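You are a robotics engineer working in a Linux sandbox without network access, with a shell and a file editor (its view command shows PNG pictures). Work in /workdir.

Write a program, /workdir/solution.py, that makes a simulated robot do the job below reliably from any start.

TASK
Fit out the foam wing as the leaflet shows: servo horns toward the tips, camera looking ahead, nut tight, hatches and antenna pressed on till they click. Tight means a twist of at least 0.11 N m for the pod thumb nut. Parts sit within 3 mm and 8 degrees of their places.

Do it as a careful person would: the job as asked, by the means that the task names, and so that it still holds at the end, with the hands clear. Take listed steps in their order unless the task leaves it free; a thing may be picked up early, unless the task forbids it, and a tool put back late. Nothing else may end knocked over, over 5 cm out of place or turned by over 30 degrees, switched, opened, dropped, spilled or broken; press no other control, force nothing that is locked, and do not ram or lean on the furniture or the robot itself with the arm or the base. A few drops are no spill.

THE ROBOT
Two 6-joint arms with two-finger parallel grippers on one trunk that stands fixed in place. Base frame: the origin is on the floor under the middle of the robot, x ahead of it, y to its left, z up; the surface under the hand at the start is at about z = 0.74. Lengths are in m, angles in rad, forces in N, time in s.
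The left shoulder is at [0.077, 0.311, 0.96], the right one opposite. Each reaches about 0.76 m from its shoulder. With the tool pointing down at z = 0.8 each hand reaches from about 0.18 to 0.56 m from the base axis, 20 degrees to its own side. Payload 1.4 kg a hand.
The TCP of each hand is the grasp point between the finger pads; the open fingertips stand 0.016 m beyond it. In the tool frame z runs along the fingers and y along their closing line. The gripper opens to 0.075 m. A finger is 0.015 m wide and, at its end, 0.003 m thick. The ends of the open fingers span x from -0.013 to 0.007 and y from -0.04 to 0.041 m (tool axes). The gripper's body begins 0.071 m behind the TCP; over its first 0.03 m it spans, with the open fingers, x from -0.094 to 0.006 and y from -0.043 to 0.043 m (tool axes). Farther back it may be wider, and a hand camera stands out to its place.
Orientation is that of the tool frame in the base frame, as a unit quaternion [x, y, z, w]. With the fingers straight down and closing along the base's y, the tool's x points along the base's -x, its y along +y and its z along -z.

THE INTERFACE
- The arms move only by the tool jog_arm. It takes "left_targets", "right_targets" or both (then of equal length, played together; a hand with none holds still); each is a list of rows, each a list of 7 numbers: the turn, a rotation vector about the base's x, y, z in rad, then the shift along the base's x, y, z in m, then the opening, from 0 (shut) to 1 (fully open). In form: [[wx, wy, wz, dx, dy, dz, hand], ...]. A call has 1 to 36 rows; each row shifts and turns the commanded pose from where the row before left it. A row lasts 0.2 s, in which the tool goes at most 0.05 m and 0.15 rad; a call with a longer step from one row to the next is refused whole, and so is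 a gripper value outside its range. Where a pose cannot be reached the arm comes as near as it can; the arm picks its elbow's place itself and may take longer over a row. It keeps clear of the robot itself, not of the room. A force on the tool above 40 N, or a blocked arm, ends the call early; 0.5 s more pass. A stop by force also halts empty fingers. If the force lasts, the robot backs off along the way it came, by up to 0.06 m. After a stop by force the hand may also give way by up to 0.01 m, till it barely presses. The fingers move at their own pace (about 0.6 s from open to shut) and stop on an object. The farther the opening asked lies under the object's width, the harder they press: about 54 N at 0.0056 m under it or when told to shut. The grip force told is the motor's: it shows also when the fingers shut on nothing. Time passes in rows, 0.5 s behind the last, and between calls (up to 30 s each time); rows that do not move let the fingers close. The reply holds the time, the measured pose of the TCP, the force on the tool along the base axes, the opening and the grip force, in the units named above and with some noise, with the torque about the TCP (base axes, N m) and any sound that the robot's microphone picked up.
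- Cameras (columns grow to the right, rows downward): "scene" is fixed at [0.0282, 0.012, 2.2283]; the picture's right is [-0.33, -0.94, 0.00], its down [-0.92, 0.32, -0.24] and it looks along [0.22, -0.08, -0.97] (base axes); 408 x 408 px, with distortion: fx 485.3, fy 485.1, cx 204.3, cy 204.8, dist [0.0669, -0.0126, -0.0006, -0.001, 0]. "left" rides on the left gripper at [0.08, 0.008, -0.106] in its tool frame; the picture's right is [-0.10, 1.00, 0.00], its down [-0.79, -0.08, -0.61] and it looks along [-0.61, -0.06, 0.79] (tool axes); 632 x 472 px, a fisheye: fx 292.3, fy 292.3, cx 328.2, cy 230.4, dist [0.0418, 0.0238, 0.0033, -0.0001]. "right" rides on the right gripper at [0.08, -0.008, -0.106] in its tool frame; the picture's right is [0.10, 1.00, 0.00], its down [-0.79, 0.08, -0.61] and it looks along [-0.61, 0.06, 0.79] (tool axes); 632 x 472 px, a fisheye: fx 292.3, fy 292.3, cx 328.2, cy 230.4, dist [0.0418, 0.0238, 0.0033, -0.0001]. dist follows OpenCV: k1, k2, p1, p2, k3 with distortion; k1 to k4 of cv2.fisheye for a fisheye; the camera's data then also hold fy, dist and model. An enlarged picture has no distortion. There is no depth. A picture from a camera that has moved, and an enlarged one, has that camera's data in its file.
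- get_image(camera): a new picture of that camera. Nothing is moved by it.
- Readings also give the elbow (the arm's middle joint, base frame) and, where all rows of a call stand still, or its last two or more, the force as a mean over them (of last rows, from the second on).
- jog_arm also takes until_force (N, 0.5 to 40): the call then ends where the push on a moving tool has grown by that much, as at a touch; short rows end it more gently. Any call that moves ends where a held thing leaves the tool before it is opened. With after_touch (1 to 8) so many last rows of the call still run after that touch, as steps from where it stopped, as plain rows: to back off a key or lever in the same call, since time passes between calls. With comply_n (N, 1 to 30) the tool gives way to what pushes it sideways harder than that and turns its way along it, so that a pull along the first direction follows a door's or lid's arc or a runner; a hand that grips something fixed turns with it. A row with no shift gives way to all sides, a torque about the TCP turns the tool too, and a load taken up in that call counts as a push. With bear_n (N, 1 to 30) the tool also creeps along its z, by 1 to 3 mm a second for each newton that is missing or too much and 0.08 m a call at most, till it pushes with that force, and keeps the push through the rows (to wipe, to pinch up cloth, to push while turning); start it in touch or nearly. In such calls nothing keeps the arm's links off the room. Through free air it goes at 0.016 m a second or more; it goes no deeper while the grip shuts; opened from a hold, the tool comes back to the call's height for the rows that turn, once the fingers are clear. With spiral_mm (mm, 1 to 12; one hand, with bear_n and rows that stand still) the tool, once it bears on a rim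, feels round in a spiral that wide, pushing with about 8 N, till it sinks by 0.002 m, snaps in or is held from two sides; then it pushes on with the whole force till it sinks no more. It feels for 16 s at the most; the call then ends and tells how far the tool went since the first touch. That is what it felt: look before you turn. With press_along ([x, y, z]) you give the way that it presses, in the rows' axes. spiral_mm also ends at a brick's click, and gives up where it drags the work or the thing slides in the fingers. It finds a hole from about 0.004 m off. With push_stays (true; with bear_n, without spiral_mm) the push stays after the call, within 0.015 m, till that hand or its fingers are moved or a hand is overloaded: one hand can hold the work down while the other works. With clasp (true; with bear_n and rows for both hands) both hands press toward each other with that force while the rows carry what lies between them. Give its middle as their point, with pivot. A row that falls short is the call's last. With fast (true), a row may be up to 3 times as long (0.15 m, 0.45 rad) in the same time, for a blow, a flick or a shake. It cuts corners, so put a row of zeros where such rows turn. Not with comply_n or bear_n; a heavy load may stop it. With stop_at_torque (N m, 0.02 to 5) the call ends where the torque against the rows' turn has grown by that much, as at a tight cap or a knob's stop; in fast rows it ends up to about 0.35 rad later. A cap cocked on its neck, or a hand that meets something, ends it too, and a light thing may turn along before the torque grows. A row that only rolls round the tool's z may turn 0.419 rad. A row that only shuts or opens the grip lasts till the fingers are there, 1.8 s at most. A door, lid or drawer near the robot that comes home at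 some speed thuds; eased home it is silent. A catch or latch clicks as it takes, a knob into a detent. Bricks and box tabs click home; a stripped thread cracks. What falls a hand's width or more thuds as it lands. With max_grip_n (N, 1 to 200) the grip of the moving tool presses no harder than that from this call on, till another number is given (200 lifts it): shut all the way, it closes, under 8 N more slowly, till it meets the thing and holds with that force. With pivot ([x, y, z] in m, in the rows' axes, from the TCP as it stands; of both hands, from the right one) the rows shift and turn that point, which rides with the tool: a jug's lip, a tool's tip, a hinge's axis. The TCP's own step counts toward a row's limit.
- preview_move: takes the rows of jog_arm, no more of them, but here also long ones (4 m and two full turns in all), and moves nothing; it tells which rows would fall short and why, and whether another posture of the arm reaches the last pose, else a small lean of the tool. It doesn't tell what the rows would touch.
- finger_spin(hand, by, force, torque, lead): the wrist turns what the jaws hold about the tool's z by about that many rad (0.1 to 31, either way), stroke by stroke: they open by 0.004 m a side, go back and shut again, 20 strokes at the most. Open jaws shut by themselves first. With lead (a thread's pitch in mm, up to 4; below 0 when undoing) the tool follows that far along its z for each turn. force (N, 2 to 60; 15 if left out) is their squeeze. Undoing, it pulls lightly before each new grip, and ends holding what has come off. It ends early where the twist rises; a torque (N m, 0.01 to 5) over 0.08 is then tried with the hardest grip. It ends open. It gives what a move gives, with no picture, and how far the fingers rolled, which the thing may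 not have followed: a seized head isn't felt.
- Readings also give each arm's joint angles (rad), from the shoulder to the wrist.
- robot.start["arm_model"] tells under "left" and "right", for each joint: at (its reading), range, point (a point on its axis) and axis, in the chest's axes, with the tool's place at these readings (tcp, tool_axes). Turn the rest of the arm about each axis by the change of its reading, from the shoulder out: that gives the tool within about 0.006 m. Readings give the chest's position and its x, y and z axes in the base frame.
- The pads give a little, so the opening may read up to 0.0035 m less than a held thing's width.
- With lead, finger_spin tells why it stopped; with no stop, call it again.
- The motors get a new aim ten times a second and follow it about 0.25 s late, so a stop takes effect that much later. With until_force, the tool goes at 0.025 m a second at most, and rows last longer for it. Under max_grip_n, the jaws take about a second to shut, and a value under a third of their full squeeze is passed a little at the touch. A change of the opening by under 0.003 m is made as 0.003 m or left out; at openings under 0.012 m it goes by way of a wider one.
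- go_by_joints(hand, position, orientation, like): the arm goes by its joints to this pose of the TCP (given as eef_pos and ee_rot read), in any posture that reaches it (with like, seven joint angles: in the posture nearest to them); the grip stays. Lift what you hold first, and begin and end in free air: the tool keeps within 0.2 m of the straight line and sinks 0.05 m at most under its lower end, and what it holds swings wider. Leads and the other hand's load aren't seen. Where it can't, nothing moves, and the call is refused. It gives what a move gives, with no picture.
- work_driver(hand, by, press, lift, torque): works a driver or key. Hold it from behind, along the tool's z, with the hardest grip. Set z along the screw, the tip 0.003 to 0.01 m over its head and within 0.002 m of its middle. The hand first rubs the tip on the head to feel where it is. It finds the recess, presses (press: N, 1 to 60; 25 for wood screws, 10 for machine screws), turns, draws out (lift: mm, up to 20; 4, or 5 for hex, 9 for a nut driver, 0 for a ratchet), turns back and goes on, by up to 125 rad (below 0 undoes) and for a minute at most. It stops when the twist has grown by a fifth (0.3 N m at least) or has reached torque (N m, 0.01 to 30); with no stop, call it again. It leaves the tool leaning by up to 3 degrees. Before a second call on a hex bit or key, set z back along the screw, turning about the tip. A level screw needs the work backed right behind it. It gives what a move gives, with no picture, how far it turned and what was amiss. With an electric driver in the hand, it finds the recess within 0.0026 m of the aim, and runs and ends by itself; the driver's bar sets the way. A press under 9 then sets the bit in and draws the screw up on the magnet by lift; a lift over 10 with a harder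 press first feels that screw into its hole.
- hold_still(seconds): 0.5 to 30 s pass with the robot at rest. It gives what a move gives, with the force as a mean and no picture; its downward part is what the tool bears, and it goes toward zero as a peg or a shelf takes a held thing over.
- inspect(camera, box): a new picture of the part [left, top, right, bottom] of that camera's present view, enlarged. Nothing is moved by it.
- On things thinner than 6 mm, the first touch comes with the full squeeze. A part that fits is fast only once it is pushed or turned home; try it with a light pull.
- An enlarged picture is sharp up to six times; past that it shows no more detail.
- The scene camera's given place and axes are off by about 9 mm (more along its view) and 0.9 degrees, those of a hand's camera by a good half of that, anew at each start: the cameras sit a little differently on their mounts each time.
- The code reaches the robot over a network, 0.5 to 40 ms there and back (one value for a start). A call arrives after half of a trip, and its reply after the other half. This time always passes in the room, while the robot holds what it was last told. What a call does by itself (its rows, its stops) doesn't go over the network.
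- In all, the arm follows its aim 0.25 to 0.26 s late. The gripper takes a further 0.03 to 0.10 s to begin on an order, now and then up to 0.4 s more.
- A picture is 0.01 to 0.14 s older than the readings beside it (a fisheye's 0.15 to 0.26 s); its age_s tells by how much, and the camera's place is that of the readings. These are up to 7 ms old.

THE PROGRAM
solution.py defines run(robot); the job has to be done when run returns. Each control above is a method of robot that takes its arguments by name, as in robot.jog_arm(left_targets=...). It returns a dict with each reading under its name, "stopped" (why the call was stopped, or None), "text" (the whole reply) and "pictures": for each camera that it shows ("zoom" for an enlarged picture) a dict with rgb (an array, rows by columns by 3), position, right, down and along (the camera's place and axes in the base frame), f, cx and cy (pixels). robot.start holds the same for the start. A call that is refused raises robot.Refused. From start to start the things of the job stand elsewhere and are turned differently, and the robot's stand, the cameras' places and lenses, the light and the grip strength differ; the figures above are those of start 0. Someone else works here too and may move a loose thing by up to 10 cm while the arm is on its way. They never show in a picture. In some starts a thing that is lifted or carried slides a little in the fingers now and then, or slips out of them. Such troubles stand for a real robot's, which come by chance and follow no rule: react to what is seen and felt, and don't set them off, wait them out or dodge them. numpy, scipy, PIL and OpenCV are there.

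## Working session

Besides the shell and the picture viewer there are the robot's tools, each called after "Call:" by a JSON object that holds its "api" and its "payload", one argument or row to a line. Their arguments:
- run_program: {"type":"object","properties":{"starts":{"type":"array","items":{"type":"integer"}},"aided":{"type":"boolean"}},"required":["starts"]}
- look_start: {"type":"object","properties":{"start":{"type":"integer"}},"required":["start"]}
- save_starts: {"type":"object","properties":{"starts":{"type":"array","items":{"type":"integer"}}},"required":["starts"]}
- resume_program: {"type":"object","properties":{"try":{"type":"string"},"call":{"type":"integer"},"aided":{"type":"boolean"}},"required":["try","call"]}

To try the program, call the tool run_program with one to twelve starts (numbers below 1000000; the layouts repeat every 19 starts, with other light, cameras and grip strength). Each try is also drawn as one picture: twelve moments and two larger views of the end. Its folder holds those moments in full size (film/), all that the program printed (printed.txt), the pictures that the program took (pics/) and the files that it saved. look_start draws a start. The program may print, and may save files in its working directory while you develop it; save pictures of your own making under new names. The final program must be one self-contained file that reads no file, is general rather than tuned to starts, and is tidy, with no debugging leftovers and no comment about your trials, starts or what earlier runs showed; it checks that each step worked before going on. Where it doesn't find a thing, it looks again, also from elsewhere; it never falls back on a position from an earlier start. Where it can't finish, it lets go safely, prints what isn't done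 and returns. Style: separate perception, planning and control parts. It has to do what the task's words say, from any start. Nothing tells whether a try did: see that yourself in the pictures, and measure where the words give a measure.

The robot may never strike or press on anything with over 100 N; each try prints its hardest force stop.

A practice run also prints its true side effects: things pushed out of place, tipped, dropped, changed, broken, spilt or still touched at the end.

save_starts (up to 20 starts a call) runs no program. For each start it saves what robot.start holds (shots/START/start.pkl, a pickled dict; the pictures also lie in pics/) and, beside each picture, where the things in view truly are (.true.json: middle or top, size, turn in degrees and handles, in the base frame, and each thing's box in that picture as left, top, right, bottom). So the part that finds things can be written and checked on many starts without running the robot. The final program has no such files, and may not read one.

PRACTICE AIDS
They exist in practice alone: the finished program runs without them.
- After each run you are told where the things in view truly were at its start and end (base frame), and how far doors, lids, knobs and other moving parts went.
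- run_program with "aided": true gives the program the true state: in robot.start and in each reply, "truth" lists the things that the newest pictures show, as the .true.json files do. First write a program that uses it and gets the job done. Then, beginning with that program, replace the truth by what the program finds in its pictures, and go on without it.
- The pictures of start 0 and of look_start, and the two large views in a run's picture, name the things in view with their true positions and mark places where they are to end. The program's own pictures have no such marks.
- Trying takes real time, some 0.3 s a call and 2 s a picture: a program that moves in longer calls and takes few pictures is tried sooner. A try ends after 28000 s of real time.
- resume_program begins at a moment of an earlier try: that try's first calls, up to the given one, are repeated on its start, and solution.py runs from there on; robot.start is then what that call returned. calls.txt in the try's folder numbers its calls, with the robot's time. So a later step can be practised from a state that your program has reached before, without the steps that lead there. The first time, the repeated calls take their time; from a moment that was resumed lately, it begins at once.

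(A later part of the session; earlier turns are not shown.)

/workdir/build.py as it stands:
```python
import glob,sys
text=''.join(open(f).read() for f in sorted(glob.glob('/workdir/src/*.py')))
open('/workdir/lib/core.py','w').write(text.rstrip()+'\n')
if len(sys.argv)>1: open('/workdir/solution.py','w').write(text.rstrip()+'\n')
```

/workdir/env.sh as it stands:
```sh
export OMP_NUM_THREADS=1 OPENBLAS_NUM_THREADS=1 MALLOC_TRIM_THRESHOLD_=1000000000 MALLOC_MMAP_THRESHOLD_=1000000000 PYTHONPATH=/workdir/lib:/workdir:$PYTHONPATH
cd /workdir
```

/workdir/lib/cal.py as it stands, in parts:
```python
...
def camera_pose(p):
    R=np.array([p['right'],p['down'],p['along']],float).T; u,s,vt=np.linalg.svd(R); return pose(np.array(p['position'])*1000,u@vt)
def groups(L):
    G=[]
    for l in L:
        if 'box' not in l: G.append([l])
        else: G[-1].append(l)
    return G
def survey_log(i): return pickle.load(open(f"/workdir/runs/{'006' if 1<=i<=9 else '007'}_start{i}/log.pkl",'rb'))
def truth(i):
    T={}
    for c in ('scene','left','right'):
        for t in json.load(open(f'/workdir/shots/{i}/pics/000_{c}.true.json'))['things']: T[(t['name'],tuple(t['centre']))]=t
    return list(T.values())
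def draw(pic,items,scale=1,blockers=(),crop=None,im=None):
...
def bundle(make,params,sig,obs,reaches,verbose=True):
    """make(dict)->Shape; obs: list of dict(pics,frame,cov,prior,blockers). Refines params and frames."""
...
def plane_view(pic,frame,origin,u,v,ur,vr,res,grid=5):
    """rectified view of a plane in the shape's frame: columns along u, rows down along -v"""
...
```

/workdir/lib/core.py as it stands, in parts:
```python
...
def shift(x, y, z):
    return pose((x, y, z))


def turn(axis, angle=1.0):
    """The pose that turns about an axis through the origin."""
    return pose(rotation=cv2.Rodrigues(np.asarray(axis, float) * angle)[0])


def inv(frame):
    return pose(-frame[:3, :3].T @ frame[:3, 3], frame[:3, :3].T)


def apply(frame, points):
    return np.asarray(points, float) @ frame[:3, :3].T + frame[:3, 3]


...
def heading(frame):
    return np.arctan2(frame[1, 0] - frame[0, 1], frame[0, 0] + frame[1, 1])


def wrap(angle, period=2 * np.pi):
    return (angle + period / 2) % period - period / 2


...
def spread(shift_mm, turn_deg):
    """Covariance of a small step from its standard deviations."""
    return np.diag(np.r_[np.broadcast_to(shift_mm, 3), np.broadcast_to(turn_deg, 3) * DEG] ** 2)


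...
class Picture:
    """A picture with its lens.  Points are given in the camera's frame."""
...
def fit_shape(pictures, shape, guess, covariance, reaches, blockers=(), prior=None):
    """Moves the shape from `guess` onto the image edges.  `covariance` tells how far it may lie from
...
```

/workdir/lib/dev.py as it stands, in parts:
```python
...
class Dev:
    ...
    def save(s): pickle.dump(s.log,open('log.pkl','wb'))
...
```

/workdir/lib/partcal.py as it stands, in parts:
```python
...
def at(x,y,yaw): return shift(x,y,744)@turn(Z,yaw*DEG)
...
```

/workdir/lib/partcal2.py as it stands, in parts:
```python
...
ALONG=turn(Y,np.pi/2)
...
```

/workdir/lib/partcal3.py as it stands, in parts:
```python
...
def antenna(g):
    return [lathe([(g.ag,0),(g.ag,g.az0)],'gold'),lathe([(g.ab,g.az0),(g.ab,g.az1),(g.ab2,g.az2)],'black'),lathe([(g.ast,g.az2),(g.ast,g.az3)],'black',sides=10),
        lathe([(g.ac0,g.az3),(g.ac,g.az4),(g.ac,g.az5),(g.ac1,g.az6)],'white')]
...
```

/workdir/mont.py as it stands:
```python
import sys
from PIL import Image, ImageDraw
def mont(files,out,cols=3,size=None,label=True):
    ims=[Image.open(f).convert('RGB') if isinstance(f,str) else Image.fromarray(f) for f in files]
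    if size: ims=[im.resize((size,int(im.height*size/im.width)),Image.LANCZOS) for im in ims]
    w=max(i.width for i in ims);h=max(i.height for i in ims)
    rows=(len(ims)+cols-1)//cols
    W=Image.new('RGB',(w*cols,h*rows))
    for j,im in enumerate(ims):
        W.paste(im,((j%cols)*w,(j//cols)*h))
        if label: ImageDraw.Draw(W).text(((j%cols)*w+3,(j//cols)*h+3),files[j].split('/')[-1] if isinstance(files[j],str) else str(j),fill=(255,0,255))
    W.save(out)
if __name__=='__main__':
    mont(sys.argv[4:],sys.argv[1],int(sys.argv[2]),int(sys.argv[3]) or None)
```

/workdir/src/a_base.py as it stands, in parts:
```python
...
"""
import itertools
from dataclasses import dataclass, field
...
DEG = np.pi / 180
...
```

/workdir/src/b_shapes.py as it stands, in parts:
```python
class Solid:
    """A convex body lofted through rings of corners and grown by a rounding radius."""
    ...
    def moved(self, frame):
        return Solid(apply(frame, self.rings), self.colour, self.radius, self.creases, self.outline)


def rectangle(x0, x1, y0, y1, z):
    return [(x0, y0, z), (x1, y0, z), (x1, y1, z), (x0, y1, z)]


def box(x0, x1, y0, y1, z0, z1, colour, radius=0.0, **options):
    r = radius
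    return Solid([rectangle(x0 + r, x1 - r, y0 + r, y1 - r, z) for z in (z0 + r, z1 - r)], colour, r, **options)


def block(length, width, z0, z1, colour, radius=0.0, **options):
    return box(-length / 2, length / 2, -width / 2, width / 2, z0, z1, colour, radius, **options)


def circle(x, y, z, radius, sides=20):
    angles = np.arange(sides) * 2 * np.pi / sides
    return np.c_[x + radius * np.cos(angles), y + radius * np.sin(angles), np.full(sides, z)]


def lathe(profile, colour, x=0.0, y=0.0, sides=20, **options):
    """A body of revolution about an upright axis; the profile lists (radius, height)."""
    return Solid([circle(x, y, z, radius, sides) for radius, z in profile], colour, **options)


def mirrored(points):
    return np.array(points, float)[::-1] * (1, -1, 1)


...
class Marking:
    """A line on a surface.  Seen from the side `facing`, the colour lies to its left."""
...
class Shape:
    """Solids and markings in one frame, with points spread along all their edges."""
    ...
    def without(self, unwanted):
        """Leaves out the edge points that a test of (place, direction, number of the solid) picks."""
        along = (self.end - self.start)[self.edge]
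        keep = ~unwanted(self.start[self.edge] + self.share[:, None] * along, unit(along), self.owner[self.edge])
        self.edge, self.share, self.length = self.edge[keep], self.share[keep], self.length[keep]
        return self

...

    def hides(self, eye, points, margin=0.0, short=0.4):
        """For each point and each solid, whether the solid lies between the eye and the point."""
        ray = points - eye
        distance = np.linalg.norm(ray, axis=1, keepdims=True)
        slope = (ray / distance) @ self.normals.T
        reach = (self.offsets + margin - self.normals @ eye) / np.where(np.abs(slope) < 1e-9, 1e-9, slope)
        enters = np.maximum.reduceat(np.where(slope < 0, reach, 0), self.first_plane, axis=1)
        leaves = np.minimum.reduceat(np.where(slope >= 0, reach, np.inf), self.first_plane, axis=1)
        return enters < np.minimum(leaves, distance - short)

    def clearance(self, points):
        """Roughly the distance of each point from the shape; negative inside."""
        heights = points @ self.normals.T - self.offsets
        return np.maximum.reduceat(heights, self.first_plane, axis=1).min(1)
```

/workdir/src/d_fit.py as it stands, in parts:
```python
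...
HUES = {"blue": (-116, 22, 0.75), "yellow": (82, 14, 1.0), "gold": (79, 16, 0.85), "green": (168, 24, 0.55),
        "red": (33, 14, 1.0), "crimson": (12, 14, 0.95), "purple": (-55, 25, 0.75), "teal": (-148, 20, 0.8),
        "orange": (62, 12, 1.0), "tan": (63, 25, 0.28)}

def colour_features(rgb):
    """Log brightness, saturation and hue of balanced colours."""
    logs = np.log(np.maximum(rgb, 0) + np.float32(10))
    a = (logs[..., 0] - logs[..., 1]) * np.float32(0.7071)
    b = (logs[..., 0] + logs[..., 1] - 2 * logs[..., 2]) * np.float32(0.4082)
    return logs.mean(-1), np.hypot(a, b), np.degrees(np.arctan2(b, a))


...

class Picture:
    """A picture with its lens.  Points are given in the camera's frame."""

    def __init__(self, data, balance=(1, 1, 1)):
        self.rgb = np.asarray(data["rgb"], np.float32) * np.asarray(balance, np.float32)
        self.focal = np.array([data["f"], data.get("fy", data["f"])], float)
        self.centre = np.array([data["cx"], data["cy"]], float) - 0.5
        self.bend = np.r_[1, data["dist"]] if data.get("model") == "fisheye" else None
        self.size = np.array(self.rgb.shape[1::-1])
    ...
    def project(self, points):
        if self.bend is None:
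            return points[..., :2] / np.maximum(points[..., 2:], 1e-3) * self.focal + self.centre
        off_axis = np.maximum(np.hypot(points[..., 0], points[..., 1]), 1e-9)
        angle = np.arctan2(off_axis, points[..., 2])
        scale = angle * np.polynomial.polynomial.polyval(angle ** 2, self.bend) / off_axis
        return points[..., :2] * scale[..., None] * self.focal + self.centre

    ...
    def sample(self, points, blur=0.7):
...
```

View /workdir/v/a.png

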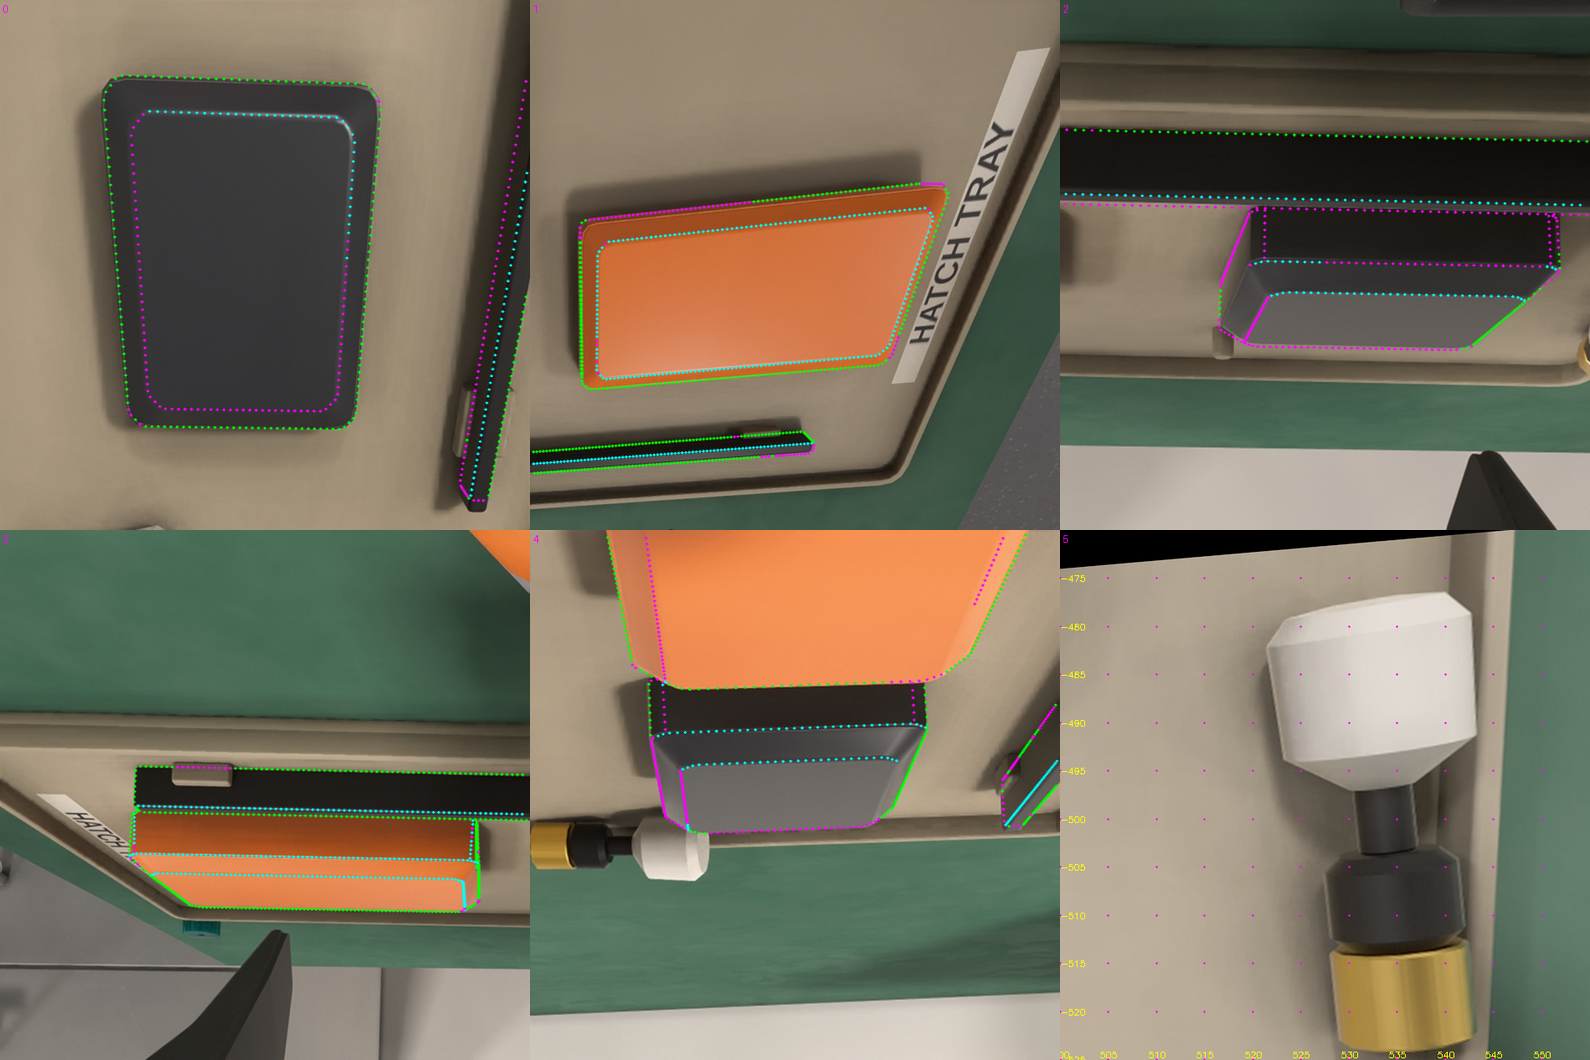

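View /workdir/v/b.png

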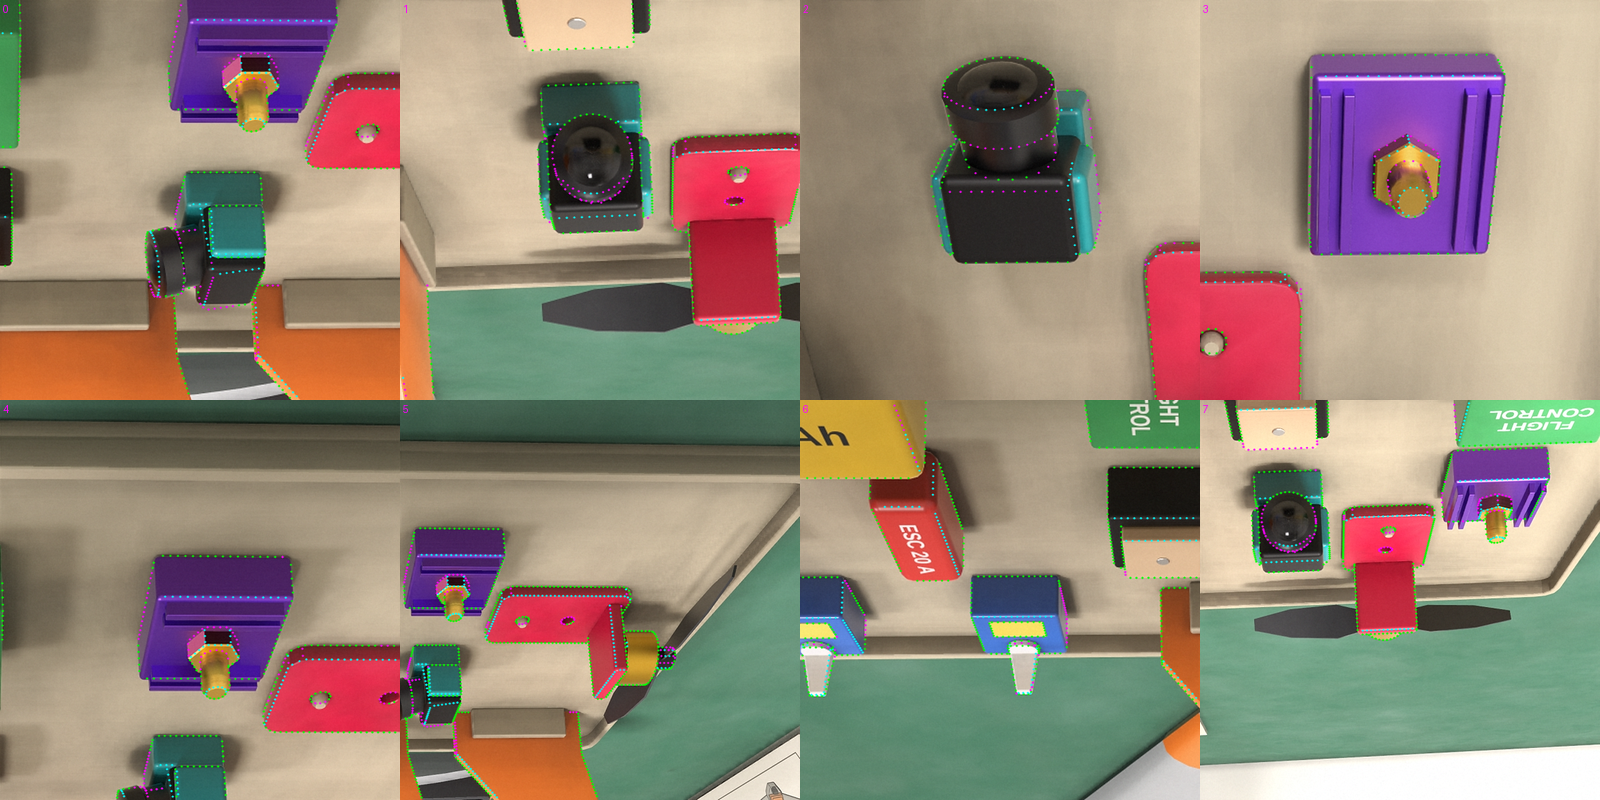

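```bash
cd /workdir; source env.sh; cat > t4.py <<'E'
from partcal3 import *
G8=groups(pickle.load(open('runs/008_start0/log.pkl','rb'))); ims=[]
def solo(mk,P,sig,views,cov,offs):
    obs=[]
    for l,guess in views:
        pics=[Picture(l['pic'])]; best=None
        for d in offs:
            f=fit_shape(pics,mk(P),guess@shift(*d),cov,[4,2,1],prior=guess)
            if best is None or f.support*f.seen>best.support*best.seen: best=f
        obs.append(dict(pics=pics,frame=best.frame,prior=guess,cov=cov))
    p=bundle(mk,P,sig,obs,[1,1,0.7,0.7]); return p,[draw(o['pics'][0],[(mk(p),o['frame'])],crop=320) for o in obs]
def cam(p):
    g=type('o',(),p); ax=shift(0,0,g.z)@inv(ALONG)
    return Shape([box(g.c0,g.c0+18,-10,10,0,g.cb,'teal',0.8)]+[box(g.k0,g.k1,s*10.5-1,s*10.5+1,g.kz0,g.kz1,'teal',0.8) for s in (1,-1)]+
      [box(g.b0,g.b1,-g.bw,g.bw,g.cb,g.bh,'black',1),lathe([(g.l1,-g.b0),(g.l1,g.la)],'black').moved(ax),lathe([(g.l2,g.la),(g.l2,g.lb)],'black').moved(ax)],spacing=1.0)
_,F=pickle.load(open('partcal2.pkl','rb')); c=at(448.7,215.1,-3)
views=[(l,f@c) for g,f in zip(G[:4]+G8[5:],F) for l in g[1:] if l['tag'].endswith('camera')]
p,im=solo(cam,dict(z=17.5,c0=-4.5,cb=8,k0=1,k1=13,kz0=9,kz1=22,b0=0.5,b1=13.5,bw=9.5,bh=27,l1=6.7,l2=7.9,la=6,lb=12),{'*':0.6},views,spread(1.0,0.4),[(0,0,0)]); ims+=im[:1]+im[2:]
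_,F=pickle.load(open('partcal3.pkl','rb'))
ant=lambda p:Shape(antenna(type('o',(),p)),spacing=1.0)
views=[(l,f@shift(531,-520,750)@turn(Z,95*DEG)@turn(Y,83*DEG)) for g,f in zip(G[4:]+G8[:3],F) for l in g[1:] if l['tag'] in('R1 ant','R2 ant','Rb ant','Rc ant')]
p,im=solo(ant,dict(ag=6,az0=9,ab=6,az1=17,ab2=4.3,az2=19,ast=2.7,az3=25,ac0=3.5,ac=9,az4=28.5,az5=39.5,ac1=7,az6=42),{'*':1},views,spread(1.5,(4,4,0.1)),[(0,y,z) for y in(-4,0,4) for z in (-3,0,3)]); ims+=im[1:]
nut=lambda p:Shape([lathe([(p['r'],0),(p['r'],p['h'])],'teal')],[Marking(circle(0,0,p['h'],p['hr'],10),'black')],1.0)
views=[(g[1],inv(camera_pose(g[1]['pic']))@shift(245,-562,740)) for g in G8[3:5]]
p,im=solo(nut,dict(r=9,h=11,hr=2),{'*':1},views,spread((10,10,1.5),(1,1,0.1)),[(x,y,0) for x in range(-15,16,6) for y in range(-15,16,6)]); ims+=im
mont(ims,'v/a.png',5)
E
python3 t4.py
```

```text
support [0.68 0.59 0.61 0.59 0.62 0.58] rms [0.18 0.2  0.2  0.2  0.15 0.19]
z=18.12, c0=-4.26, cb=8.19, k0=0.87, k1=13.47, kz0=9.40, kz1=22.03, b0=-0.01, b1=13.67, bw=9.41, bh=24.77, l1=6.41, l2=7.76, la=5.48, lb=12.43
support [0.79 0.76 0.7  0.78] rms [0.14 0.13 0.11 0.13]
ag=6.00, az0=9.81, ab=5.70, az1=17.97, ab2=4.29, az2=19.76, ast=2.46, az3=26.59, ac0=3.01(±0.3), ac=8.75, az4=30.73, az5=42.50, ac1=7.03, az6=45.06
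support [0.68 0.15] rms [0.14 0.19]
r=9.28, h=9.81(±0.5), hr=2.25
```

View /workdir/v/a.png

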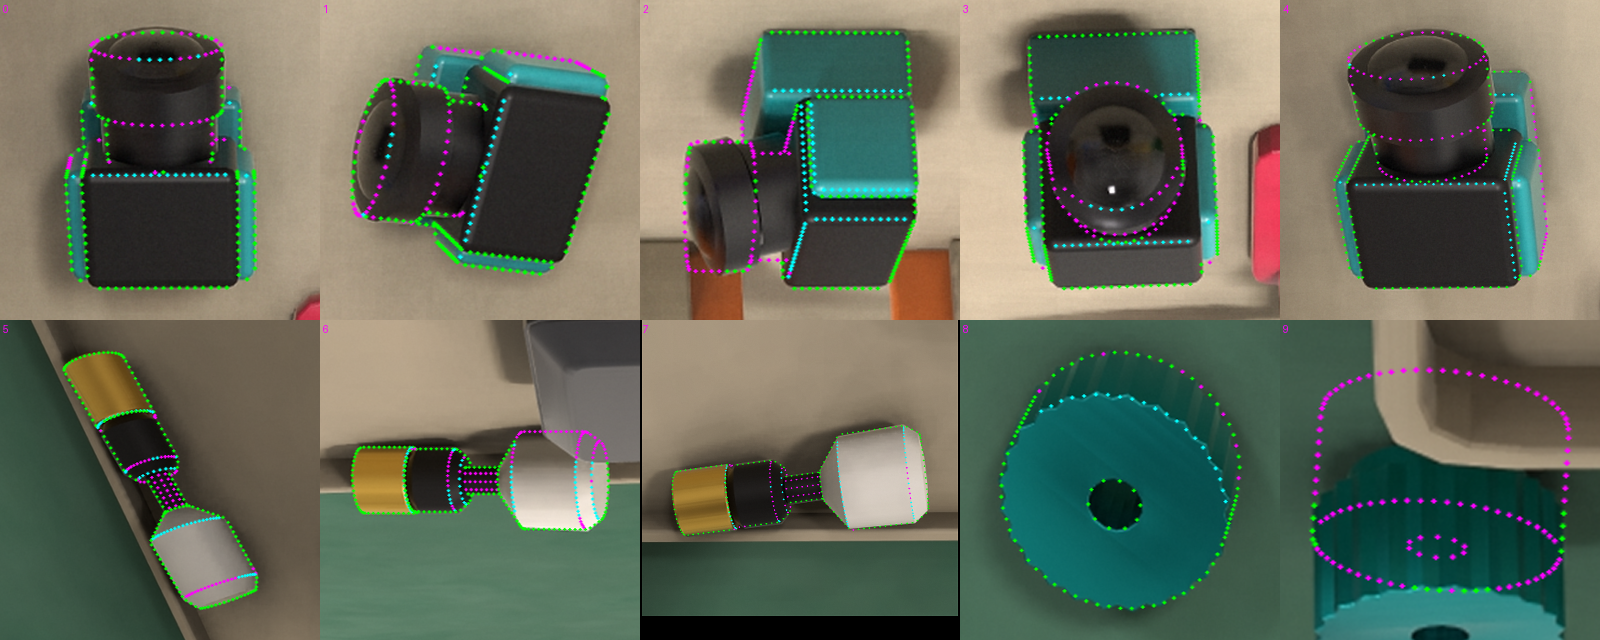

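```bash
cd /workdir; source env.sh; python3 - <<'E'
s=open('src/b_shapes.py').read()
old=s[s.index('    def hides(self'):s.index('    def clearance(self')]
new='''    def entries(self, eye, rays, margin=0.0):
        """For each ray and each solid, how far from the eye the ray enters it; infinite if it passes by."""
        slope = rays @ self.normals.T
        reach = (self.offsets + margin - self.normals @ eye) / np.where(np.abs(slope) < 1e-9, 1e-9, slope)
        enters = np.maximum.reduceat(np.where(slope <= -1e-9, reach, 0), self.first_plane, axis=1)
        leaves = np.minimum.reduceat(np.where(slope > -1e-9, reach, np.inf), self.first_plane, axis=1)
        return np.where(enters < leaves, enters, np.inf)

    def hides(self, eye, points, margin=0.0, short=0.4):
        """For each point and each solid, whether the solid lies between the eye and the point."""
        distance = np.linalg.norm(points - eye, axis=1, keepdims=True)
        return self.entries(eye, (points - eye) / distance, margin) < distance - short

    def paint(self, eye, rays):
        """The number of the solid that each ray meets first, or -1."""
        entries = self.entries(eye, rays)
        return np.where(np.isfinite(entries.min(1)), entries.argmin(1), -1)

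'''
s=s.replace(old,new)
s=s.replace('''def circle(x''','''def octagon(x0, x1, half_width, corner, z):
    side = [(x0, corner - half_width, z), (x0 + corner, -half_width, z),
            (x1 - corner, -half_width, z), (x1, corner - half_width, z)]
    return np.vstack([side, mirrored(side)])


def circle(x''')
open('src/b_shapes.py','w').write(s)
E
cat > src/c_catalogue.py <<'E'
# ======================================================================================
# Catalogue: the wing, the trays, the fingers and the parts
# ======================================================================================
# The wing's frame has x toward the tail, y to the robot's left and z up from the table.
# A part's frame lies under its middle, with the axes that it has when it is fitted.

TABLE = 740.0
DECK = 25.2             # top of the fuselage
STUD_X = 108.0
TIP = 16.0              # the fingertips lie this far beyond the TCP
FULL_OPENING = 75.0


def wing_top(x, y):
    """Height of the wing panel's upper surface."""
    span = np.abs(y)
    leading, trailing = -101.42 + 0.5775 * span, 95.9 + 0.1912 * span
    s = np.clip((x - leading) / (trailing - leading), 1e-4, 1.05)
    section = 0.2969 * s ** 0.5 - 0.126 * s - 0.3516 * s ** 2 + 0.2843 * s ** 3 - 0.1015 * s ** 4
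    return 1 + 10 * (25.16 - 0.0629 * span) * section


def draped(corners, pieces, closed=False):
    """A line between the corners, laid on the wing panel."""
    corners = np.array(corners + corners[:1] if closed else corners, float)
    steps = np.arange((len(corners) - 1) * pieces + (not closed)) / pieces
    x, y = (np.interp(steps, np.arange(len(corners)), column) for column in corners.T)
    return np.c_[x, y, wing_top(x, y)]


def leading_edge(y):
    return -102.17 + 0.5882 * y


def hinge_line(y):
    return 57.43 + 0.2664 * y


def trailing_edge(y):
    return 94.94 + 0.1913 * y


def make_wing():
    def panel_pocket(x, y, a, b):
        return Marking(draped([(x - a, y - b), (x + a, y - b), (x + a, y + b), (x - a, y + b)], 3, True), "hollow")

    markings = [Marking(rectangle(x - a, x + a, -b, b, DECK), "hollow") for x, a, b in
                ((-123.2, 9.5, 10.5), (-61.1, 35.4, 17.4), (-7, 7.5, 14.5), (46.9, 13.4, 18.4), (75.1, 8, 18.5))]
    markings += [Marking([(23, -27, DECK), (23, 27, DECK)], "hollow", False),
                 Marking([(17, 27, DECK), (17, -27, DECK)], "hollow", False),
                 panel_pocket(-11, -72, 14.5, 14.5), panel_pocket(-11, 72, 12.5, 12.5)]
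    half = [panel_pocket(63, 122, 12, 12.5),
            Marking(draped([(23, 36), (23, 110.5), (17, 110.5), (17, 36)], 4), "hollow", False),
            Marking(draped([(leading_edge(160) + 12, 160), (hinge_line(160) - 2, 160)], 8), "orange", False),
            Marking(draped([(hinge_line(186) - 2, 186), (leading_edge(186) + 12, 186)], 8), "orange", False),
            Marking(draped([(hinge_line(194), 194), (hinge_line(52), 52), (trailing_edge(52) - 2, 52)], 6),
                    "orange", False),
            Marking([(trailing_edge(y), y, 1.6) for y in (54, 219)], "orange", False),
            Marking(draped([(trailing_edge(220) - 1, 220), (hinge_line(220) + 1, 220)], 2), "orange", False),
            Marking(rectangle(48.6, 110, 199.3, 204.7, 20), "hollow", slack=0.3)]
    markings += half + [Marking(mirrored(m.points), m.colour, m.closed, slack=m.slack) for m in half]
    side = [(-137, 11.6, 0), (-102.9, 27.8, 0), (100.1, 27.8, 0), (141, 17, 0)]
    solids = [Solid([np.vstack([side, mirrored(side)]) + z * Z for z in (4, DECK - 4)], "foam", 4, creases=False)]
    for sign in (1, -1):
        solids.append(Solid([[(leading_edge(y) + 8.27 + a, sign * y, 2 + b) for a, b in ((0, 0), (6, 1), (6, -0.5))]
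                             for y in (36, 218)], "foam", 7.07, creases=False))
    solids += [box(44.2, 114.2, y - 6.1, y + 6.1, 0, 20, "black", 1.2, creases=False) for y in (202, -202)]
    solids += [lathe([(2, DECK), (2, DECK + 3.4), (1, DECK + 4.9)], "black", x, y, 10, creases=False)
               for x in (-98.5, 4.5, 32.5, 85.5) for y in (-21.4, 21.4)]

    def unreliable(place, way, solid):
        return (((solid == 0) & (np.abs(place[:, 0]) < 98))
                | ((solid == 1) | (solid == 2)) & ((np.abs(place[:, 2] - 2) > 1e-6) | (np.abs(way[:, 1]) < 0.5))
                | ((solid == 3) | (solid == 4)) & (place[:, 2] < 17)
                | (solid > 4) & (place[:, 2] < DECK + 0.01))

    return Shape(solids, markings, 2.5).without(unreliable)


def make_wing_body():
    """The wing as a plain obstacle, without its pockets."""
    solids = list(WING.solids[:1] + WING.solids[3:]) + [
        lathe([(2.3, DECK), (2.3, 37)], "foam", STUD_X, sides=6), lathe([(2, DECK), (2, 31.5)], "foam", 125, sides=6)]
    for sign in (1, -1):
        rings = []
        for y in (0, 220):
            x = leading_edge(y) + np.array([0.005, 0.04, 0.12, 0.21, 0.3, 0.42, 0.6, 0.8, 1]) * (197 - 0.397 * y)
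            rings.append([(x[0], sign * y, 0), *np.c_[x, np.full(9, sign * y), wing_top(x, y)], (x[-1], sign * y, 0)])
        solids.append(Solid(rings, "foam"))
    return Shape(solids, spacing=50)


# Per section of a finger: z, its back edge's x, and the y of its inner and outer faces from the pad.
FINGER_SECTIONS = [(16, -3.6, 0, 1.5), (14.5, -6.3, 0, 2.7), (5, -14.9, 0, 4.4), (-5, -22.8, 0, 6.1),
                   (-14, -31.5, 0.75, 8), (-30, -48.4, 2.3, 15), (-45, -69.9, 4.9, 21.1), (-57, -87.9, 5.7, 25.3),
                   (-66, -90, 5.7, 25.3)]


@functools.lru_cache(maxsize=64)
def fingers(opening):
    """Both fingers in the tool's frame, with the rail that they run on."""
    solids = []
    for sign in (1, -1):
        rings = [rectangle(back, 4 if z == TIP else 5.6, sign * (opening / 2 + inner), sign * (opening / 2 + outer), z)
                 for z, back, inner, outer in FINGER_SECTIONS]
        solids += [Solid(pair, "black", creases=False) for pair in zip(rings, rings[1:])]
    solids.append(box(-94, 7, -60, 60, -101, -64, "black", outline=False))
    return Shape(solids, spacing=2.0).without(
        lambda place, way, _: (np.abs(way[:, 2]) < 1e-3) & (place[:, 2] < TIP) | (place[:, 2] < -45))


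def decal(x0, x1, y0, y1, z, colour):
    return box(x0, x1, y0, y1, z - 0.5, z + 0.05, colour, outline=False)


def make_servo():
    horn = Solid([rectangle(-3.4, 3.4, -7.3, -4.8, 13), rectangle(-1.9, 1.9, -7.3, -4.8, 25)], "white", outline=False)
    return Shape([block(23, 24, 0, 12.1, "blue", 1.1), decal(-7, 7, 0, 9.1, 12.1, "yellow"),
                  lathe([(4, 12), (4, 13.3)], "white", 0, -6, 10, outline=False), horn],
                 [Marking(rectangle(-7.1, 7.1, 0, 9.15, 12.1), "yellow")])


def make_transmitter():
    ribs = [box(-12, 12, y - 0.75, y + 0.75, 10, 12.5, "purple", outline=False) for y in (-11.5, -8.3, 8.3, 11.5)]
    return Shape([block(28, 28, 0, 10, "purple", 1), lathe([(5.3, 10), (5.3, 14)], "gold", sides=6, outline=False),
                  lathe([(3, 14), (3, 20.6), (2.15, 22)], "gold", sides=14)] + ribs)


def make_camera():
    lens = shift(-4.7, 0, 16.3) @ turn(Y, -75.6 * DEG)
    return Shape([block(18, 20, 0, 8.2, "teal", 0.8), box(-4.7, 9, -9.45, 9.45, 8.2, 24.9, "black", 1),
                  box(-3.8, 8.7, 9.5, 11.5, 9.4, 22, "teal", 0.8), box(-3.8, 8.7, -11.5, -9.5, 9.4, 22, "teal", 0.8),
                  lathe([(6.7, -1), (6.7, 6.8)], "black", sides=16, creases=False).moved(lens),
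                  lathe([(8, 6.8), (8, 11.6)], "black", sides=16, creases=False).moved(lens)])


def make_pod():
    """The origin lies in the hole for the stud."""
    shaft = shift(0, 0, 18.8) @ turn(Y, 90 * DEG)
    return Shape([Solid([octagon(-10.9, 35.8, 15, 2.6, z) for z in (0, 3.5)], "crimson"),
                  box(28.3, 33, -10.9, 10.9, 2.5, 29.8, "crimson", 1),
                  lathe([(9.4, 34), (9.4, 45.4)], "gold").moved(shaft),
                  box(47.5, 52, -50, 50, 15, 22.6, "black", outline=False)],
                 [Marking(circle(x, 0, 3.5, 2.45, 10)[::-1], "crimson") for x in (0, 17)])


def make_fin():
    """The origin lies under the middle of the root."""
    outline = [(-29.8, 0), (29.8, 0), (29.8, 21), (44.2, 78), (16.8, 78), (-29.8, 20.8)]
    stripe = [(2.1, 2, 60), (8.7, 2, 68.1), (41.7, 2, 68.1), (39.6, 2, 60)]
    return Shape([Solid([[(x, y, z) for x, z in outline] for y in (-2, 2)], "orange"),
                  Solid([[(x, y, z) for x, _, z in stripe] for y in (-2.05, 2.05)], "black", outline=False)],
                 [Marking(stripe, "black", facing=Y), Marking(mirrored(stripe), "black", facing=-Y)], 2.0)


def make_hatch(length, height, colour):
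    rings = [octagon(inset - length / 2, length / 2 - inset, 27 - inset, 2.3, z)
             for inset, z in ((0, 0), (0, height - 4.9), (5, height))]
    return Shape([Solid(rings, colour)], spacing=2.0)


def make_antenna():
    return Shape([lathe([(6, 0), (6, 9.8)], "gold", sides=16), lathe([(5.7, 9.8), (5.7, 18), (4.3, 19.8)], "black", sides=16),
                  lathe([(2.5, 19.8), (2.5, 26.6)], "black", sides=12, creases=False),
                  lathe([(3, 26.6), (8.8, 30.7), (8.8, 42.5), (7, 45)], "white", sides=16)])


WING = make_wing()
WING_BODY = make_wing_body()


E
sed -i 's/^import itertools/import functools\nimport itertools/' src/a_base.py
python3 build.py; cat > t1.py <<'E'
from partcal import *
p,F=pickle.load(open('partcal2.pkl','rb'))
ims=[plane_view(Picture(G[0][0]['pic']),F[0]@at(400,230,-3),(0,0,8),X,Y,(-170,170),(-110,110),0.45,20),plane_view(Picture(G[0][1]['pic']),F[0]@at(400,230,-3),(0,0,8),X,Y,(-165,-105),(50,110),0.12,5)]
ims+=[plane_view(Picture(G[3][12]['pic']),F[3]@at(400,230,-3),(0,0,8),X,Y,(105,165),(50,110),0.12,5),plane_view(Picture(G[3][8]['pic']),F[3]@at(400,230,-3),(0,0,8),X,Y,(-165,-105),(-110,-50),0.12,5)]
from PIL import Image
Image.fromarray(np.hstack([i[:488] for i in ims[1:]])).save('v/a.png')
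E
python3 t1.py
```

```text
(no output)
```

View /workdir/v/a.png

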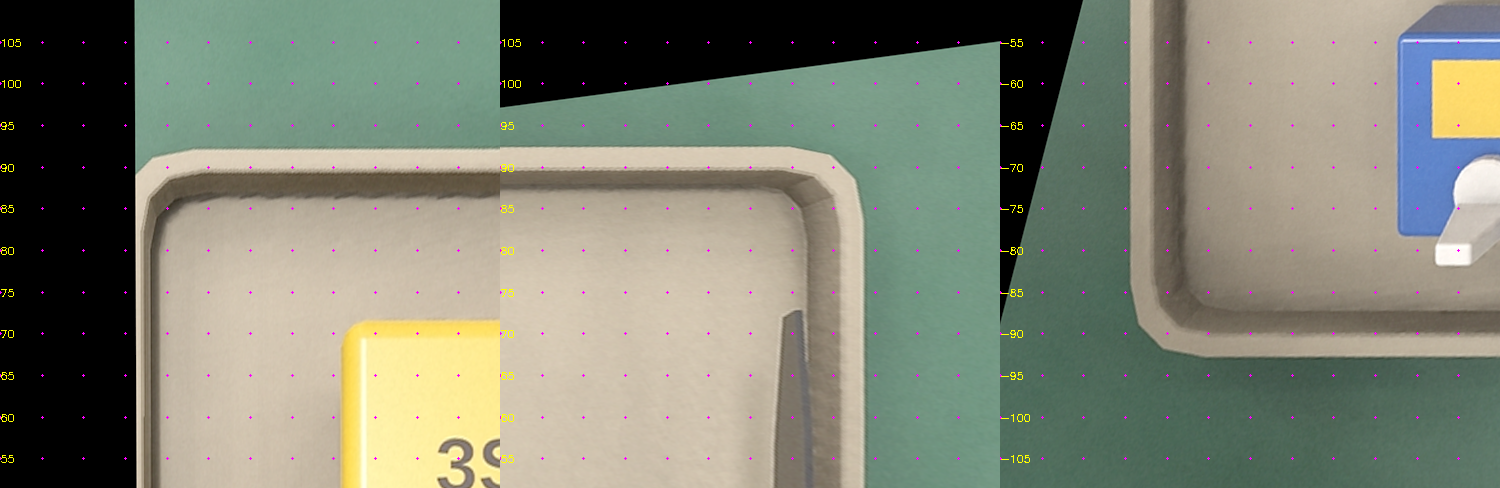

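```bash
cd /workdir; source env.sh; python3 - <<'E'
s=open('src/d_fit.py').read()
s=s.replace('''"orange": (62, 12, 1.0), "tan": (63, 25, 0.28)}''','''"orange": (62, 12, 1.0), "tan": (63, 25, 0.28), "tray": (68, 30, 0.19), "table": (178, 25, 0.25)}''')
s=s.replace('''class Picture:''','''def ramp(values, zero, one):
    return np.clip((values - zero) / (one - zero), 0, 1)


def colour_match(features, colour):
    """From 0 to 1, how well a colour fits the named one."""
    brightness, saturation, hue = features
    if colour in HUES:
        centre, tolerance, usual = HUES[colour]
        match = ramp(np.abs(wrap(hue - centre, 360)), 1.7 * tolerance, 0.9 * tolerance)
        match = match * ramp(saturation, 0.3 * usual, 0.55 * usual)
        return match * ramp(saturation, 2.6 * usual, 1.8 * usual) if usual < 0.3 else match
    if colour == "black":
        return ramp(brightness, 4.65, 4.3) * ramp(saturation, 0.2, 0.12)
    if colour == "foam":
        return ramp(brightness, 4.3, 4.7) * ramp(saturation, 0.17, 0.1)
    return ramp(brightness, 4.8, 5.1) * ramp(saturation, 0.17, 0.1)


class Picture:''')
open('src/d_fit.py','w').write(s)
s=open('src/c_catalogue.py').read()
s=s.replace('''WING = make_wing()''','''def make_tray(length, width):
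    """The floor and the four walls, of which only the outer outline is looked for."""
    a, b = length / 2, width / 2
    walls = [box(-a, a, y, y + 3, 0, RIM, "tray") for y in (-b, b - 3)]
    walls += [box(x, x + 3, -b, b, 0, RIM, "tray") for x in (-a, a - 3)]
    return Shape([Solid([octagon(-a, a, b, 5, z) for z in (0, RIM)], "tray", creases=False)], spacing=4.0), \\
        Shape(walls + [block(length, width, 0, TRAY_FLOOR, "tray")], spacing=50)


WING = make_wing()''').replace('''DECK = 25.2 ''','''TRAY_FLOOR, RIM = 4.0, 12.0
DECK = 25.2 ''')
open('src/c_catalogue.py','w').write(s)
E
cat > src/e_search.py <<'E'
# ======================================================================================
# Perception: searching a view for the wing, the trays and the parts
# ======================================================================================


@dataclass
class View:
    """The pictures that one hand's camera took from one place."""
    pictures: list
    camera: np.ndarray          # the camera's pose in the base frame, as well as it is known
    blockers: list              # (shape, pose in the camera's frame, margin)

    def colours(self, points, blur=0.7):
        """The colours at points of the base frame, and whether these are in sight."""
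        local = apply(inv(self.camera), points).reshape(-1, points.shape[-2], 3)
        colours, shown = np.zeros(local.shape, np.float32), np.zeros(local.shape[:2], bool)
        for picture in sorted(self.pictures, key=lambda picture: picture.focal[0]):
            holds = picture.holds(local, 1)
            colours[holds] = picture.sample(local, blur)[holds]
            shown |= holds
        return colours.reshape(points.shape), (shown & self.unblocked(local)).reshape(points.shape[:-1])

    def unblocked(self, local):
        """Whether the hand leaves these directions free."""
        widest = min(self.pictures, key=lambda picture: picture.focal[0])
        mask = np.ones(widest.size[::-1], np.uint8)
        for shape, frame, _ in self.blockers:
            for solid in shape.solids:
                ends = solid.corners[solid.edges[:, :2]]
                points = apply(frame, np.vstack([ends[:, 0] + t * (ends[:, 1] - ends[:, 0]) for t in (0, 0.3, 0.7, 1)]))
                cv2.fillConvexPoly(mask, cv2.convexHull(widest.project(points).round().astype(np.int32)), 0)
        pixels = widest.project(local).astype(np.float32)
        return cv2.remap(cv2.erode(mask, None), pixels, None, cv2.INTER_NEAREST, borderValue=1) > 0


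WORK_AREA = (40, 860, -800, 800)
CELL = 4.0


def top_view(view, height):
    """The colours on a level plane over the work area; rows run along x and columns along y."""
    x, y = np.meshgrid(np.arange(*WORK_AREA[:2], CELL), np.arange(*WORK_AREA[2:], CELL), indexing="ij")
    colours, shown = view.colours(np.stack([x, y, np.full_like(x, height)], -1), 1.0)
    return colour_features(colours), shown


def best_placements(evidence, patterns, headings, count):
    """Slides and turns patterns over maps of evidence.  Gives (score, x, y, heading) of distinct best places."""
    size = len(patterns[0])
    best, way = np.full(evidence[0].shape, -1.0), np.zeros(evidence[0].shape)
    for angle in headings:
        spin = cv2.getRotationMatrix2D((size // 2, size // 2), np.degrees(angle), 1)
        score = sum(cv2.filter2D(layer.astype(np.float32), -1, cv2.warpAffine(pattern, spin, (size, size)),
                                 borderType=cv2.BORDER_CONSTANT) for layer, pattern in zip(evidence, patterns))
        way, best = np.where(score > best, angle, way), np.maximum(best, score)
    found = []
    for _ in range(count):
        row, column = np.unravel_index(best.argmax(), best.shape)
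        found.append((best[row, column], WORK_AREA[0] + row * CELL, WORK_AREA[2] + column * CELL, way[row, column]))
        best[max(row - 35, 0):row + 35, max(column - 35, 0):column + 35] = -1
    return found


def pattern_grid(radius):
    steps = np.arange(-int(radius / CELL), int(radius / CELL) + 1) * CELL
    return np.meshgrid(steps, steps, indexing="ij")


def balanced(inside, outside):
    return (inside / inside.sum() - outside / outside.sum()).astype(np.float32)


def search_wing(view):
    """A rough pose of the wing from its foam and its orange stripes, with a score up to 1."""
    x, y = pattern_grid(270)
    span = np.abs(y)
    body = (span < 220) & (x > leading_edge(span)) & (x < trailing_edge(span)) | (span < 22) & (np.abs(x) < 140)
    orange = body & (span > 52) & ((x > hinge_line(span)) | (np.abs(span - 173) < 13))
    around = cv2.dilate(body.astype(np.uint8), None, iterations=5) > body
    features, shown = top_view(view, TABLE + 14)
    evidence = [colour_match(features, colour) * shown for colour in ("foam", "orange")]
    patterns = [balanced(body & ~orange, around) / 2, balanced(orange, (body | around) & ~orange) / 2]
    score, x, y, angle = best_placements(evidence, patterns, np.arange(-180, 180, 6) * DEG, 1)[0]
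    return shift(x, y, TABLE) @ turn(Z, angle), score


def search_tray(view, tray):
    """A rough pose of a tray from its outline against the table, with a score up to 1."""
    x, y = pattern_grid(200)
    inset = np.minimum(tray.high[0] - np.abs(x), tray.high[1] - np.abs(y))
    features, shown = top_view(view, TABLE + RIM)
    evidence = (colour_match(features, "tray") - colour_match(features, "table")) * shown
    pattern = balanced((inset > 0) & (inset < 20), (inset < 0) & (inset > -20)) / 2
    score, x, y, angle = best_placements([evidence], [pattern], np.arange(-90, 90, 4) * DEG, 1)[0]
    return shift(x, y, TABLE) @ turn(Z, angle), score


E
python3 build.py; cat > t1.py <<'E'
from cal import *
import time
_,NOM,M=pickle.load(open('fingercal.pkl','rb'))
tray=make_tray(298,185)[0]
for i in range(19):
    l=survey_log(i); w=[t for t in truth(i) if t['name']=='foam wing'][0]; out=[]
    for k,h in enumerate(('left','right')):
        tool=M[2*i+k][1]
        def view(tag):
            e=[x for x in l if x['tag']==tag][0]
            return View([Picture(e['pic'])],camera_pose(e['pic'])@NOM[h]@inv(tool),[(fingers(75),tool,1)])
        v=view(f'survey {h}2'); t0=time.time(); f,s=search_wing(v); t1=time.time()
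        r=fit_shape(v.pictures,WING,inv(v.camera)@f,spread(10,3),[12,6,3,1.5],v.blockers); t2=time.time(); g=v.camera@r.frame
        out+=[f"{s:.2f} sup {r.support:.2f} seen {r.seen:.0f}",(g[:3,3]-np.array(w['centre'])*1000+[0,0,18]).round(0),round(heading(g)/DEG-w['yaw']-90)]
        v=view(f'survey {h}0'); f,s=search_tray(v,tray); r=fit_shape(v.pictures,tray,inv(v.camera)@f,spread(10,2),[10,5,2],v.blockers); out+=[f"tray {s:.2f} {r.support:.2f}"]
    print(i,*out)
print(t1-t0,t2-t1)
E
python3 t1.py
```

```text
0 0.70 sup 0.78 seen 3287 [-11.  -2.   3.] -3 tray 0.71 0.80 0.66 sup 0.79 seen 3255 [-7. -2. -1.] 6 tray 0.75 0.81
1 0.63 sup 0.78 seen 3239 [  6. -21.  10.] 0 tray 0.67 0.79 0.71 sup 0.79 seen 3291 [-1. -1.  0.] 1 tray 0.78 0.83
2 0.77 sup 0.75 seen 3397 [ 0. -2.  3.] 0 tray 0.70 0.77 0.57 sup 0.77 seen 3052 [-1. -0. -1.] 0 tray 0.51 0.74
3 0.67 sup 0.78 seen 2893 [ -0. -10.   5.] -2 tray 0.73 0.81 0.54 sup 0.78 seen 2831 [-5.  4. -1.] 2 tray 0.72 0.83
4 0.51 sup 0.77 seen 3126 [ 0. 18. -5.] 2 tray 0.56 0.78 0.64 sup 0.79 seen 3182 [-7. -0. -2.] -1 tray 0.71 0.85
5 0.56 sup 0.78 seen 3149 [-9.  1. -1.] -1 tray 0.60 0.79 0.60 sup 0.79 seen 3099 [-6.  1. -1.] 1 tray 0.74 0.84
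6 0.45 sup 0.77 seen 2803 [-6. 17. -7.] 0 tray 0.50 0.79 0.60 sup 0.78 seen 2952 [-13.   6.  -2.] 5 tray 0.77 0.82
7 0.78 sup 0.77 seen 3637 [ 6. -6.  3.] 3 tray 0.70 0.72 0.73 sup 0.79 seen 3488 [-1.  2.  2.] 2 tray 0.77 0.84
8 0.41 sup 0.79 seen 2590 [-2. -7.  4.] 0 tray 0.42 0.67 0.41 sup 0.77 seen 2414 [ -3. -21.  -9.] -1 tray 0.49 0.58
9 0.56 sup 0.78 seen 3103 [ 5. -7.  6.] 5 tray 0.71 0.77 0.65 sup 0.79 seen 3150 [-1. 11.  5.] 1 tray 0.46 0.79
10 0.68 sup 0.76 seen 3424 [-12. -29.  15.] -1 tray 0.68 0.75 0.80 sup 0.77 seen 3489 [-1. -2. -1.] 1 tray 0.79 0.85
11 0.72 sup 0.78 seen 3290 [-9. -2.  6.] 0 tray 0.55 0.77 0.72 sup 0.78 seen 3398 [-4. -4.  2.] 2 tray 0.57 0.84
12 0.50 sup 0.78 seen 2841 [-5. -1.  1.] 1 tray 0.70 0.78 0.65 sup 0.78 seen 2970 [-6. 18.  6.] 3 tray 0.77 0.83
13 0.76 sup 0.77 seen 3504 [ -3. -12.   6.] -1 tray 0.77 0.76 0.80 sup 0.77 seen 3544 [10.  5.  1.] -3 tray 0.81 0.86
14 0.80 sup 0.78 seen 3440 [  7. -16.   4.] -2 tray 0.67 0.66 0.81 sup 0.79 seen 3439 [-7.  0.  2.] 1 tray 0.63 0.84
15 0.43 sup 0.78 seen 2364 [9. 5. 2.] 2 tray 0.60 0.76 0.55 sup 0.77 seen 2963 [4. 5. 6.] -1 tray 0.76 0.83
16 0.72 sup 0.77 seen 3557 [  0. -18.  11.] 2 tray 0.73 0.82 0.75 sup 0.79 seen 3595 [-9. -0.  1.] -2 tray 0.74 0.83
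17 0.78 sup 0.78 seen 3519 [-3.  2.  3.] -1 tray 0.52 0.79 0.52 sup 0.78 seen 3521 [-12.  -4.  -1.] 1 tray 0.33 0.59
18 0.74 sup 0.78 seen 3612 [ 9. -5.  2.] 6 tray 0.73 0.82 0.79 sup 0.77 seen 3607 [-8.  2.  4.] -3 tray 0.73 0.85
4.3248372077941895 0.3815319538116455
```

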